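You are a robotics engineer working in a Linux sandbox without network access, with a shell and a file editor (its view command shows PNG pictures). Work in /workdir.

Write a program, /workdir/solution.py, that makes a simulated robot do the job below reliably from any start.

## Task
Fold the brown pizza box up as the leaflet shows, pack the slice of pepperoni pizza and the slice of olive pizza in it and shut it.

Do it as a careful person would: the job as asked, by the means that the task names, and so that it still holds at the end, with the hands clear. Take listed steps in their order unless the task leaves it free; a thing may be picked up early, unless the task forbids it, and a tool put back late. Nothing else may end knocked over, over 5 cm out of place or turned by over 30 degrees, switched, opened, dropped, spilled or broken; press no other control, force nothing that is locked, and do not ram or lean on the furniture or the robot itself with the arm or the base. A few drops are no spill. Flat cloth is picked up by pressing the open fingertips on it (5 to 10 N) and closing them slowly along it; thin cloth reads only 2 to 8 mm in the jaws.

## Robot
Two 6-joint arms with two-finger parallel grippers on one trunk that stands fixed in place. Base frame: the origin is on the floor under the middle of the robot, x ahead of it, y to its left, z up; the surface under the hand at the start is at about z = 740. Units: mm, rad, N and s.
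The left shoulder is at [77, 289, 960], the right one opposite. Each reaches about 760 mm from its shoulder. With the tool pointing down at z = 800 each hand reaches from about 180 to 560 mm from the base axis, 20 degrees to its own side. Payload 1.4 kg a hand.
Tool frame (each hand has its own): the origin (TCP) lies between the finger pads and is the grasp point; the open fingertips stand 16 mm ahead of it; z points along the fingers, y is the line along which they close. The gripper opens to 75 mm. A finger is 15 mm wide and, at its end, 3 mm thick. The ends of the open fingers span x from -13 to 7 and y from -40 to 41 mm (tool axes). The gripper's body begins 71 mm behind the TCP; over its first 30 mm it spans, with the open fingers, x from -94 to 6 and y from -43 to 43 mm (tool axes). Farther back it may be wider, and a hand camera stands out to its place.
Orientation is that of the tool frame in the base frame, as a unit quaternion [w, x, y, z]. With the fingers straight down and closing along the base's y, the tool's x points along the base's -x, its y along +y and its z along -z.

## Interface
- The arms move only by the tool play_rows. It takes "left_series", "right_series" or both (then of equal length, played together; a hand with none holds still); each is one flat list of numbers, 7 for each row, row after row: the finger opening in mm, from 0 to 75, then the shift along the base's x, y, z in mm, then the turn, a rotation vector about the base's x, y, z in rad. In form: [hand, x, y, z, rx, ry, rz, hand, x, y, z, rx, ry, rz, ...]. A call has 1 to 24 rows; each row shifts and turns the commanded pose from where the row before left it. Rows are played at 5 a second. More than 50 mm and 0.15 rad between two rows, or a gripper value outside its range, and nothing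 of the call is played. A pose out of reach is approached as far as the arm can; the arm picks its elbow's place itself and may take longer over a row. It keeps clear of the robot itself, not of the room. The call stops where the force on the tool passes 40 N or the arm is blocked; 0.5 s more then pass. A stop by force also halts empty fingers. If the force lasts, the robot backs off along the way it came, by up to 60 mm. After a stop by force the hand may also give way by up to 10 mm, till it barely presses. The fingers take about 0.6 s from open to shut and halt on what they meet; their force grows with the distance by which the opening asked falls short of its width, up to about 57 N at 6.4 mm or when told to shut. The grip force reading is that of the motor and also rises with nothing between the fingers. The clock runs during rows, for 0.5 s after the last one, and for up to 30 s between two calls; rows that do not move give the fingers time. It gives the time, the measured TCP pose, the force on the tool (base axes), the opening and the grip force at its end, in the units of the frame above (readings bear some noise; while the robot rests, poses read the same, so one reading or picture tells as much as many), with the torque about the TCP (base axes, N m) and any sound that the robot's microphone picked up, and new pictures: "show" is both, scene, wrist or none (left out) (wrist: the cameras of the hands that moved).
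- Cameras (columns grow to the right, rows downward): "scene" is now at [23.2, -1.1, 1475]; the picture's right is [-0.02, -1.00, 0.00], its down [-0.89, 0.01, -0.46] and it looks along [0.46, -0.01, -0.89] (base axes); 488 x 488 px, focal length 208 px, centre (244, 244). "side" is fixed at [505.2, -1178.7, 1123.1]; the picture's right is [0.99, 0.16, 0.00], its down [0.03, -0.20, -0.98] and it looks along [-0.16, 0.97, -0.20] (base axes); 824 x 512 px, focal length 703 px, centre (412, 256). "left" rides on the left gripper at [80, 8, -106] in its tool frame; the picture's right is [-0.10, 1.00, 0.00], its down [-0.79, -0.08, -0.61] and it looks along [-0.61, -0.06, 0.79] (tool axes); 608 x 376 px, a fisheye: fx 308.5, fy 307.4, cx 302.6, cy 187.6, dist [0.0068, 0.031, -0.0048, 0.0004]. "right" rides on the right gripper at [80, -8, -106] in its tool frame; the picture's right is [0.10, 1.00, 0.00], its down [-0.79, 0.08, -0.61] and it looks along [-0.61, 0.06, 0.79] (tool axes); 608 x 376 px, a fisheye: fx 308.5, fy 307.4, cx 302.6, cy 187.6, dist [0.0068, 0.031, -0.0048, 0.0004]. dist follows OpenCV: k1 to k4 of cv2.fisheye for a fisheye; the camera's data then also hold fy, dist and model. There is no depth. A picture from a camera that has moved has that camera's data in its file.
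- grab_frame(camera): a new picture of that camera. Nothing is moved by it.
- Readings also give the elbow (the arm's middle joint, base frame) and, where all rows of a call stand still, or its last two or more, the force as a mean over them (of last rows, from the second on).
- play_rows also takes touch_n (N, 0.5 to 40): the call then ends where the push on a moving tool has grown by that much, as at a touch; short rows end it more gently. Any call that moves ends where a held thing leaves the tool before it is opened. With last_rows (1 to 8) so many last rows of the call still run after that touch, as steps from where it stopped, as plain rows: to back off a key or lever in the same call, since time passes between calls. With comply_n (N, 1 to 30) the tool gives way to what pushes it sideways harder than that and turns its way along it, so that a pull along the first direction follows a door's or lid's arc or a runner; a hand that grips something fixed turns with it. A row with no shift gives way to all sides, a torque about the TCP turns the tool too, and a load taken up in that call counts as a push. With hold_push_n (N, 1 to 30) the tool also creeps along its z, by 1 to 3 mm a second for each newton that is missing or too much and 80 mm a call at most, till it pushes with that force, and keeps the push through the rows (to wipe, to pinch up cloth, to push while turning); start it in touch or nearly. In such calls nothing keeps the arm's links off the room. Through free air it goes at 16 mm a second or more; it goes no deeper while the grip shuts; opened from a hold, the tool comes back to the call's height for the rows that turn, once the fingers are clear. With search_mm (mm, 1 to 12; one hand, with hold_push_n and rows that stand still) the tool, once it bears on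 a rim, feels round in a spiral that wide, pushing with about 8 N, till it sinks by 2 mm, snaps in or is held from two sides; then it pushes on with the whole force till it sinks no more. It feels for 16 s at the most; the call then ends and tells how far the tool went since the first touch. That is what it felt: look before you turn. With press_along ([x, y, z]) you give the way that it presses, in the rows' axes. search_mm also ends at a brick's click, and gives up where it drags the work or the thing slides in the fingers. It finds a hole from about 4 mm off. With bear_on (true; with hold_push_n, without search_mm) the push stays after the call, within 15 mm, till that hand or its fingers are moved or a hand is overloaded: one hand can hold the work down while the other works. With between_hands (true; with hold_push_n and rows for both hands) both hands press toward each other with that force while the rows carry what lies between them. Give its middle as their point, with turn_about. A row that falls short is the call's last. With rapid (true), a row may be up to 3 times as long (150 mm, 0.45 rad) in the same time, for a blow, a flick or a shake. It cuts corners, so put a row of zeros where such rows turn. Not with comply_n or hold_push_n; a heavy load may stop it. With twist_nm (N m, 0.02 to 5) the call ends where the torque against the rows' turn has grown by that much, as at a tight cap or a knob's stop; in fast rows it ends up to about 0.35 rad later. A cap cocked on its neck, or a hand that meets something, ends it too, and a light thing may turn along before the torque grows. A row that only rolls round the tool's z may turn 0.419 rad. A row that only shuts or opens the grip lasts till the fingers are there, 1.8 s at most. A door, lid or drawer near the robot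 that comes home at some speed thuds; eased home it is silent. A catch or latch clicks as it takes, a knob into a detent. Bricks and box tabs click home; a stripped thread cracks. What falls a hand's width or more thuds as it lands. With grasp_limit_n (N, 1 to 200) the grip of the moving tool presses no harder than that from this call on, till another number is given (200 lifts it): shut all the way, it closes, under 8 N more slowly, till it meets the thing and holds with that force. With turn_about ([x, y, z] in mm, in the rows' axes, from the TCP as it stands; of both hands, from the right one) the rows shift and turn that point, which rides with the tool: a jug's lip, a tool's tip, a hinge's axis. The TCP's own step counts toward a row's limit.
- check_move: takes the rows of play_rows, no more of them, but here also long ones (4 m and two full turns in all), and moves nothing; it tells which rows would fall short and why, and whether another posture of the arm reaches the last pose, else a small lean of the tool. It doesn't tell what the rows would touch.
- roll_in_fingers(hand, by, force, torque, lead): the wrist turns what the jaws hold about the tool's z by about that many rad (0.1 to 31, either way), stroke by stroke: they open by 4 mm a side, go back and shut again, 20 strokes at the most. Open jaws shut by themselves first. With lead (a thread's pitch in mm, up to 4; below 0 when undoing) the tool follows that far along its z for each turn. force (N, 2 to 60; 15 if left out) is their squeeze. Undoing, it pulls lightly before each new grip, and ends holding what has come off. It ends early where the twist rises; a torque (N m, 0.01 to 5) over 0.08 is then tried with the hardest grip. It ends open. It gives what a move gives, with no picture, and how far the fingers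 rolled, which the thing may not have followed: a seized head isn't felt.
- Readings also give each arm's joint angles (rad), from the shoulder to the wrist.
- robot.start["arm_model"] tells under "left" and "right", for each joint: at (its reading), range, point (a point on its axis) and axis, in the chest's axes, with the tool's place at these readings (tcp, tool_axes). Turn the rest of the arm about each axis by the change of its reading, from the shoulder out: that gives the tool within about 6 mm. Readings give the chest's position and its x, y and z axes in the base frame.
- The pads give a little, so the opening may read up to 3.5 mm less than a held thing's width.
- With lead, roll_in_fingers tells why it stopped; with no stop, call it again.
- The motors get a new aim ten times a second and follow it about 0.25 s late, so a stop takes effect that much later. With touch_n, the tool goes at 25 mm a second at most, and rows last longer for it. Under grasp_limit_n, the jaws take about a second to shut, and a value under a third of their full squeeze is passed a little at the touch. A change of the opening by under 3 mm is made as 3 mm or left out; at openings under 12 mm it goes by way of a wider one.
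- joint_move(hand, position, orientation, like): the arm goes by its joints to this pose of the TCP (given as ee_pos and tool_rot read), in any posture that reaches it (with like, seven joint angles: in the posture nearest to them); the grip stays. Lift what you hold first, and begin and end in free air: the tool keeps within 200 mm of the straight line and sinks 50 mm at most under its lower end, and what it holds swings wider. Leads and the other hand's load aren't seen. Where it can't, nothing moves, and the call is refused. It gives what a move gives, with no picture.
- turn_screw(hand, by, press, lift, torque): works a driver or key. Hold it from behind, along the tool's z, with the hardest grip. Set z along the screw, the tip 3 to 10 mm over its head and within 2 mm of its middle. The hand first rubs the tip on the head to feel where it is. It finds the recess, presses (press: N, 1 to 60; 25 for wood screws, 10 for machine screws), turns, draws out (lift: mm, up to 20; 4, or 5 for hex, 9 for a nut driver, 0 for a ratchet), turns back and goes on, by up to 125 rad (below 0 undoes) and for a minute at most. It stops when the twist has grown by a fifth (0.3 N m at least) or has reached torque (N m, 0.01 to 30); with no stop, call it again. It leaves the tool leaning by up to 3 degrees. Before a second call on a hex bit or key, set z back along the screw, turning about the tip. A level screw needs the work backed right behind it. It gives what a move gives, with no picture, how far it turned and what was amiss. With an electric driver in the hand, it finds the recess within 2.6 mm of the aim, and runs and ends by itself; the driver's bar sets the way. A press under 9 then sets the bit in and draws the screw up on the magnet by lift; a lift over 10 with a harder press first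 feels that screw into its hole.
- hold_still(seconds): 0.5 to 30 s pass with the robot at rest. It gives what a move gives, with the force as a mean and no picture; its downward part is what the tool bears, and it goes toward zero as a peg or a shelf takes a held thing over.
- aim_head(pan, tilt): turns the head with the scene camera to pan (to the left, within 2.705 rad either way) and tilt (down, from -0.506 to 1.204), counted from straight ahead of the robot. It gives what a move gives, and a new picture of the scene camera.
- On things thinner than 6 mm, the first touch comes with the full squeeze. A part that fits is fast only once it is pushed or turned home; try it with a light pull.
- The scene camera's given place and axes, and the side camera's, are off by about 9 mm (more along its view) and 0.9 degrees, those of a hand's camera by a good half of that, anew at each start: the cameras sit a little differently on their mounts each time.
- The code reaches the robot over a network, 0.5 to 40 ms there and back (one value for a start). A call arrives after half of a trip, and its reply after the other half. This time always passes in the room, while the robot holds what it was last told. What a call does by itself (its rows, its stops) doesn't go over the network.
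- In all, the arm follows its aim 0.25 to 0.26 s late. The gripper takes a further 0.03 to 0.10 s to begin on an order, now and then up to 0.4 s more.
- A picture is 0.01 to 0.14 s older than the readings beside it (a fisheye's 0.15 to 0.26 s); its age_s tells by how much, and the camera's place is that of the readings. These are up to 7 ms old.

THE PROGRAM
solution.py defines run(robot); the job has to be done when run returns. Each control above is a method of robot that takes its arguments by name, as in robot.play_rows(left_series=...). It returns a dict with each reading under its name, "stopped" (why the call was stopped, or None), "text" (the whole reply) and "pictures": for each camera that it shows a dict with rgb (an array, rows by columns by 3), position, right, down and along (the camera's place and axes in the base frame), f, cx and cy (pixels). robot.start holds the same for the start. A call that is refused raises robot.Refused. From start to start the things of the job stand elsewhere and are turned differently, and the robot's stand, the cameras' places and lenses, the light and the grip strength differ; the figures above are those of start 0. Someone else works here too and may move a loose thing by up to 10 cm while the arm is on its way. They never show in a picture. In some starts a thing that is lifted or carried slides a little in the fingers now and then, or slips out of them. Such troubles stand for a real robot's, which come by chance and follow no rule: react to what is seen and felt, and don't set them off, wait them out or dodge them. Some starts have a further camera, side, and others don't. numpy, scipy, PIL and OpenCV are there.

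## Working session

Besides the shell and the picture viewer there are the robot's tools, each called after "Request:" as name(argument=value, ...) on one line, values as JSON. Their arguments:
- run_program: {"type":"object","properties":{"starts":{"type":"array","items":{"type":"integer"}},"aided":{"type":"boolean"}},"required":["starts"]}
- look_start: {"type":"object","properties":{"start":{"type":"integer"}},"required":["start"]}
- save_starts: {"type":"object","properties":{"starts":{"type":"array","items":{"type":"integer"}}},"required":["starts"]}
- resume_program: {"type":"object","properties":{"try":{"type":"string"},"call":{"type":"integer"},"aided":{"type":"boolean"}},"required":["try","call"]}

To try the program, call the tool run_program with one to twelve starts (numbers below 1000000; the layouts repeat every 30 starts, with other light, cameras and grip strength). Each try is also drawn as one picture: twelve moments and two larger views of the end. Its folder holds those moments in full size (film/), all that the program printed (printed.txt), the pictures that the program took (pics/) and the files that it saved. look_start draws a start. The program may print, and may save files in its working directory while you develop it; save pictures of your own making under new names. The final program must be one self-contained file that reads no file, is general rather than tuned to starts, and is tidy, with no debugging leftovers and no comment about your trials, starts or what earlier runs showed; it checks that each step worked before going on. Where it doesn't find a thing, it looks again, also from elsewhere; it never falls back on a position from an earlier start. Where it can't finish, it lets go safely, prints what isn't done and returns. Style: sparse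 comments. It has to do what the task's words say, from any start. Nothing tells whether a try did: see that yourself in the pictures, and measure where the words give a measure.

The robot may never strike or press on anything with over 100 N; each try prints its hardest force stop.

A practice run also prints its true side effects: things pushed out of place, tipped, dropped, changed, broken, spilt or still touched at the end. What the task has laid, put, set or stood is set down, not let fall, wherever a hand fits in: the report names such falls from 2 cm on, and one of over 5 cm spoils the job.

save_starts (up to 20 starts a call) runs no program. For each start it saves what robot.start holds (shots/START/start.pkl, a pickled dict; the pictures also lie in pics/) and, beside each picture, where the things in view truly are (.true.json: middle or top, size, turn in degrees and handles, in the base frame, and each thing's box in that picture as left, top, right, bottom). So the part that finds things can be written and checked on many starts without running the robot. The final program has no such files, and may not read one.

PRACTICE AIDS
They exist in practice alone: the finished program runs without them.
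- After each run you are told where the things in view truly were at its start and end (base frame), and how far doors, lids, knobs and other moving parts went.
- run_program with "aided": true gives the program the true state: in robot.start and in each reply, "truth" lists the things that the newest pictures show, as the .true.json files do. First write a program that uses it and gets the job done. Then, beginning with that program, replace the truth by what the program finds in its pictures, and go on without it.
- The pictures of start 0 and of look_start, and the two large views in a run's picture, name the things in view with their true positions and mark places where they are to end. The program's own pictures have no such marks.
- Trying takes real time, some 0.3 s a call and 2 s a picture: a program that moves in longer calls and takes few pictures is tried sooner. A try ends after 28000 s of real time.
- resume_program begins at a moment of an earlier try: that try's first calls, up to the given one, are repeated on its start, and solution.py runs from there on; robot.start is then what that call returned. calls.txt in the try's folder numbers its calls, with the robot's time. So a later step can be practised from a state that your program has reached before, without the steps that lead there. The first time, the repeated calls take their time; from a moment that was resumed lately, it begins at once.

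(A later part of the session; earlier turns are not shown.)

```bash
cd /workdir && ls runs/124_start265 runs/124_start268 runs/124_start274 && cmp solution.py old/final2.py && wc -l solution.py
```

```text
runs/124_start265:
calls.txt
film
film.png
pics
printed.txt
solution.py

runs/124_start268:
calls.txt
film
film.png
pics
printed.txt
solution.py

runs/124_start274:
calls.txt
film
film.png
pics
printed.txt
solution.py
2872 solution.py
```

View /workdir/runs/124_start265/film.png

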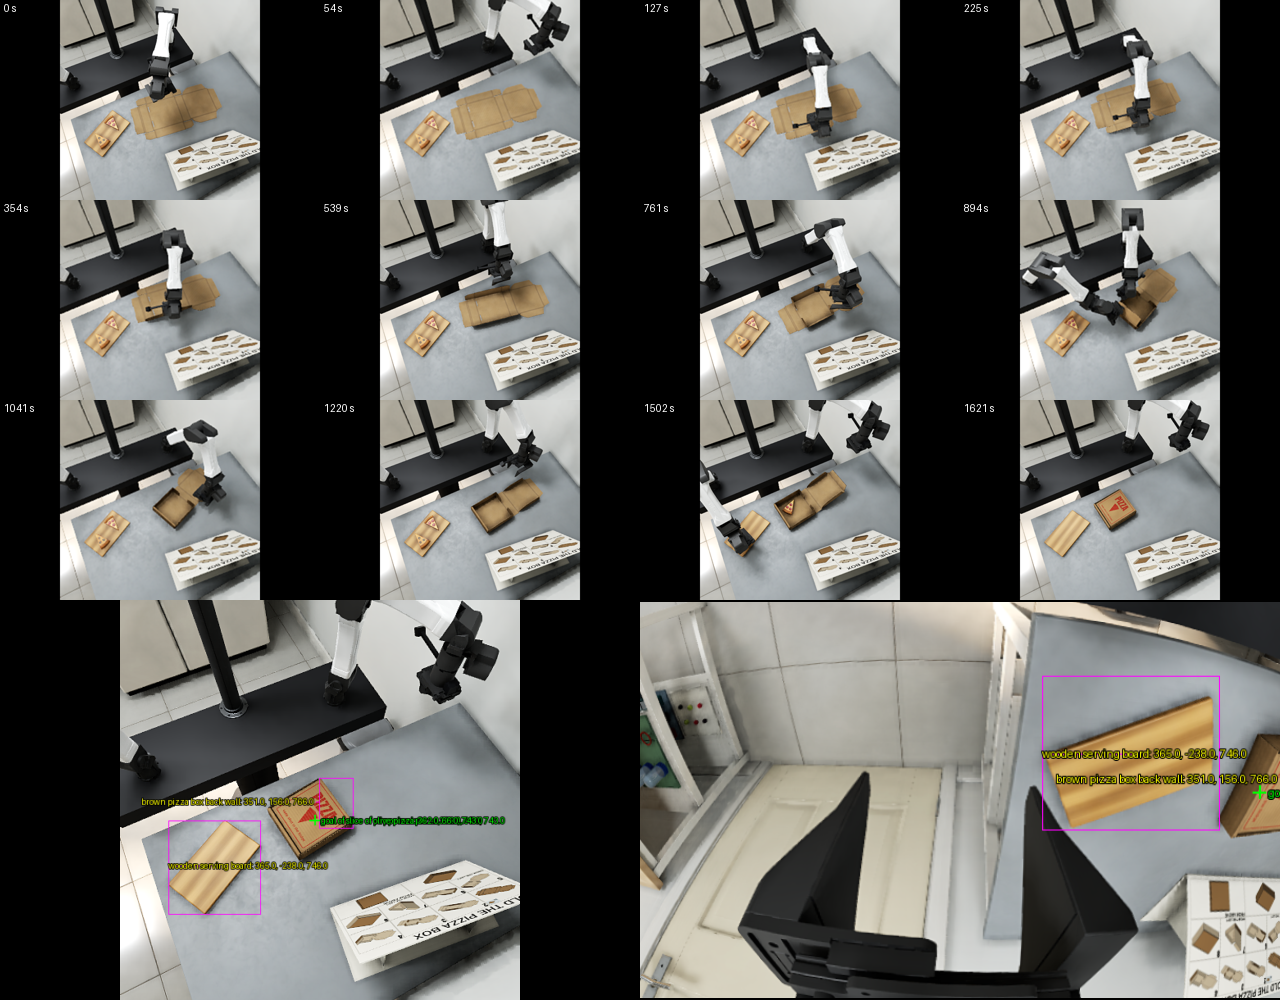

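View /workdir/runs/124_start268/film.png

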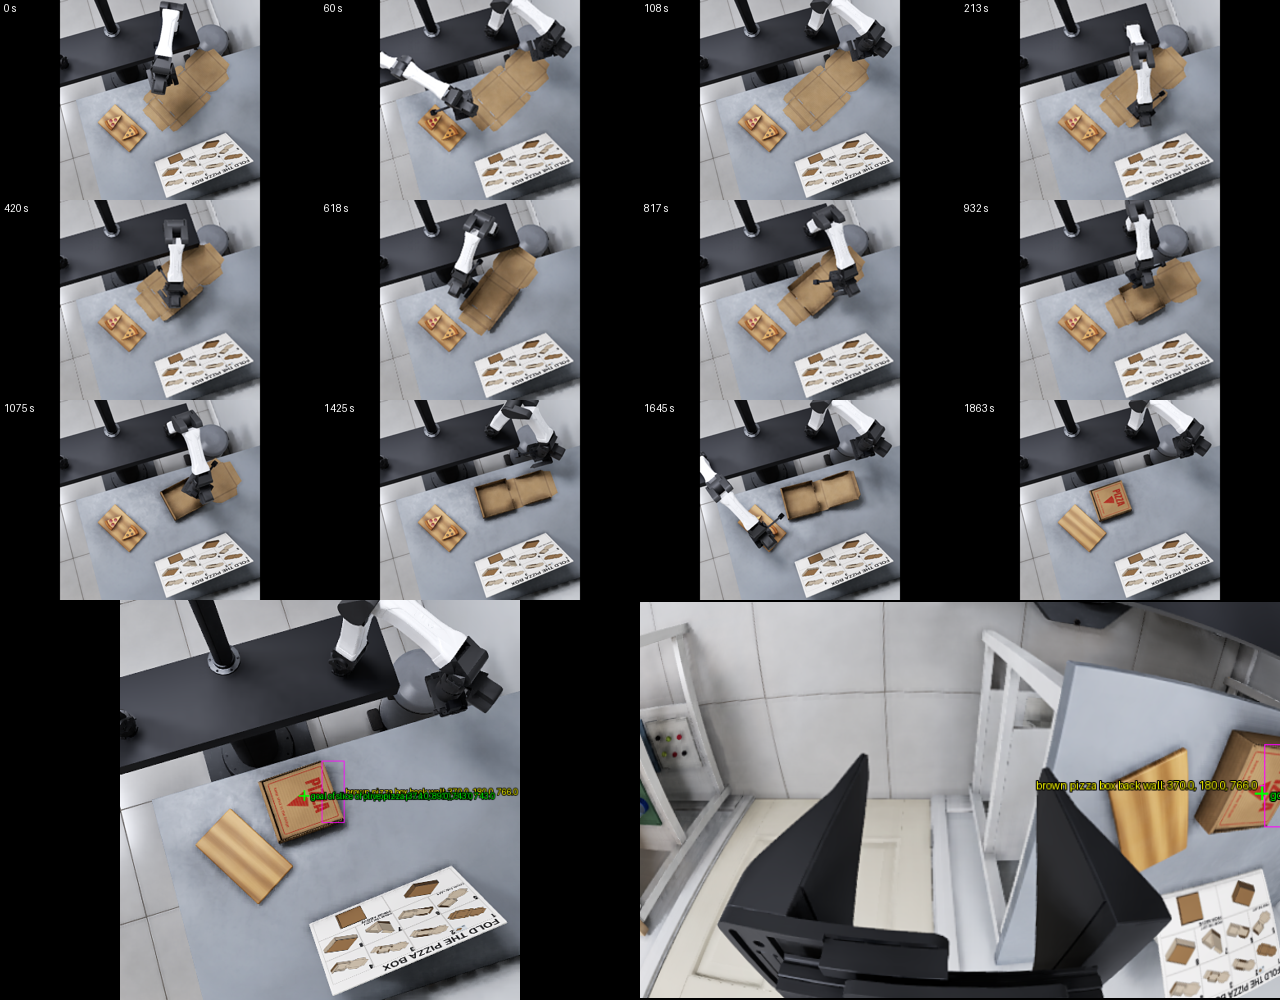

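View /workdir/runs/124_start274/film.png

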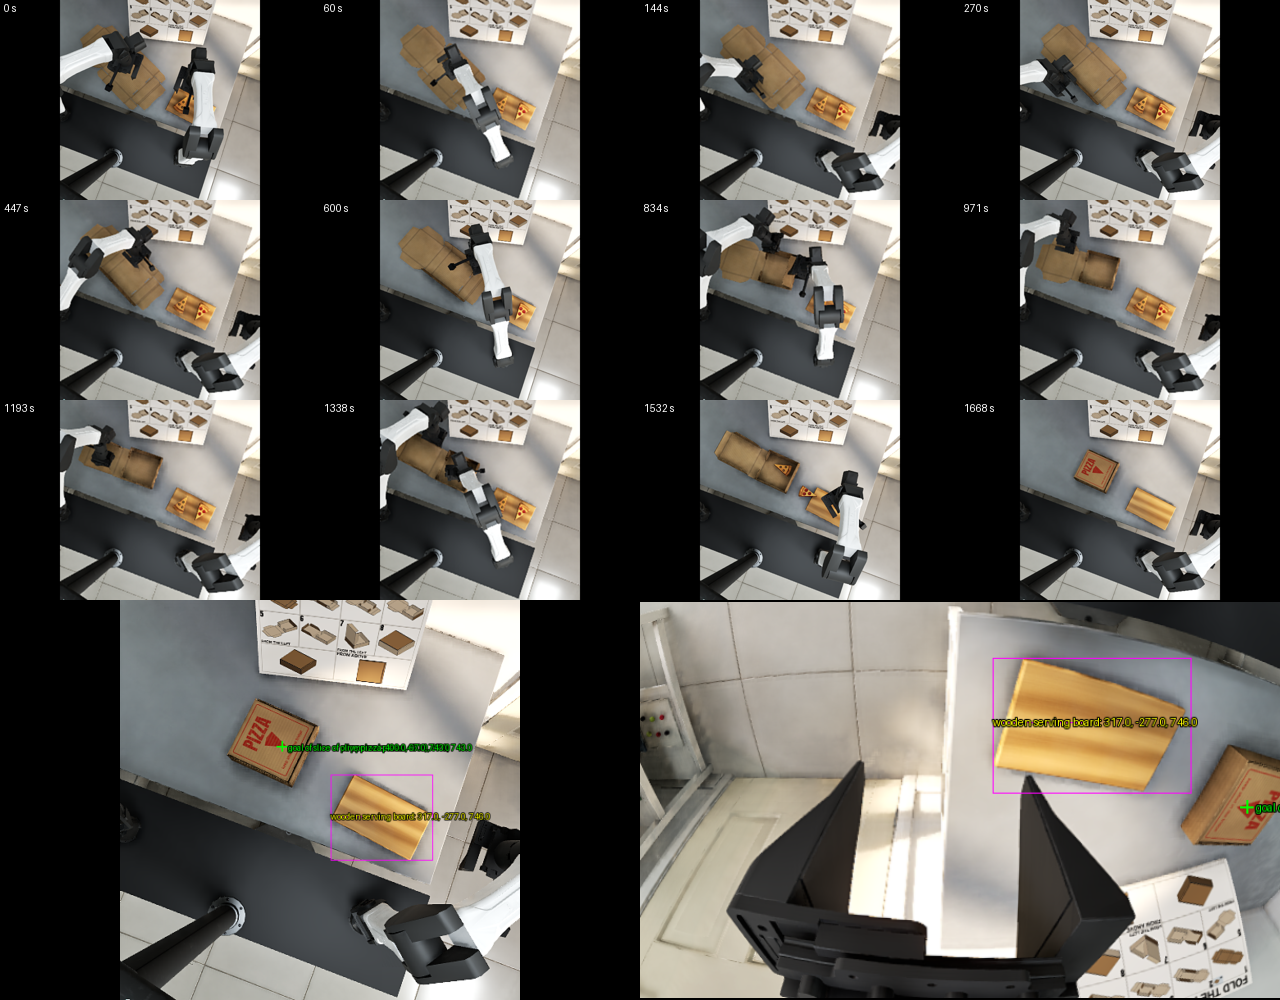

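```bash
cd /workdir && cat runs/124_start267/printed.txt | tail -30; grep -n -i "left the\|slip\|held thing" runs/124_start267/calls.txt | head; wc -l src/*.py; grep -n "def " src/g_job.py
```

```text
Trouble: stopped in row 14 (right hand): the held thing left the tool; the commanded pose is now the measured one
The box is folded, packed and shut.
   287 src/a_geo.py
   155 src/b_arm.py
   210 src/c_find.py
   413 src/c_track.py
   224 src/d_rig.py
   444 src/e_moves.py
   172 src/f_plan.py
   941 src/g_job.py
    10 src/z_run.py
  2856 total
18:def room_in_box(places):
23:def fingers_fit(place):
28:def free_berths(taken):
44:    def __init__(self, robot):
49:    def track(self, view, hinges=(), held=False):
52:    def still_picture(self, arm):
57:    def box_picture(self, arm):
68:    def glance(self, arm, *hinges, held=False):
71:    def look(self, arm, *hinges):
82:    def viewpoint(self, arm, spot, place=None, unlike=(), distances=(110, 160)):
96:    def inspect(self, arm, spot, *hinges):
108:    def outcome(self, arm):
121:    def hand_for(self, place):
124:    def overview(self):
137:    def find_again(self):
138:        def examine():
157:    def survey(self):
183:    def note_surroundings(self, views):
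188:    def check_surroundings(self, views):
193:    def prepare(self, *roles, enough=-7, **options):
207:    def carry(self, arm, way, path):
231:    def pinch(self, arm, way, wall, height, held=False):
251:    def crease(self, hinge, length, top, enough):
276:    def stroke(self, arm, way, length, angle, top, firm):
278:        def put(*where, rows=1, step=30, **forces):
334:    def hold_down(self, arm, way):
344:    def fold_ear(self, hinge, enough):
375:    def fold_front(self):
401:    def bear_down(self, holder, *force, rows=8):
404:    def lift_front(self, arm, holder, way):
425:    def right_front(self, arm, holder, way, front, top, inner):
435:    def bend_front(self, arm, holder, way, hold, top, inner):
465:    def roll_front(self, arm, way, inner):
475:    def seat_tabs(self, arm, way):
488:    def rock_tabs(self, arm, way):
503:    def latch(self):
519:    def raise_back(self):
547:    def lies(self, place):
565:    def slice_picture(self, arm):
574:    def spot_slices(self, arm, kinds, near, span):
586:    def find_slices(self):
608:    def pack(self):
641:    def give_way(self):
649:    def sight(self, arm, kind, lies):
657:    def held(self, arm, way):
664:    def check_hold(self, arm, way, kind, allowed=20):
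675:    def serve(self, arm, way, kind, seen):
699:    def take(self, arm, way, kind, lie):
721:    def ferry(self, arm, way, end):
730:    def lay(self, arm, way, lie):
742:    def rake(self, kind, lie):
772:    def shut(self):
793:    def covered(self, arm):
799:    def lower_lid(self, arm, tucker, way, tuck):
820:    def tuck_flap(self, arm, tucker, way, tuck):
843:    def press_lid(self, tucker, tuck):
853:    def let_go(self):
872:    def achieve(self, tries, step, *details):
889:    def trying(self):
897:    def report(self, trouble):
902:    def finish(self):
910:    def make_room(self):
914:    def raise_side(self):
921:    def check_ears(self):
927:    def steps(self):
```

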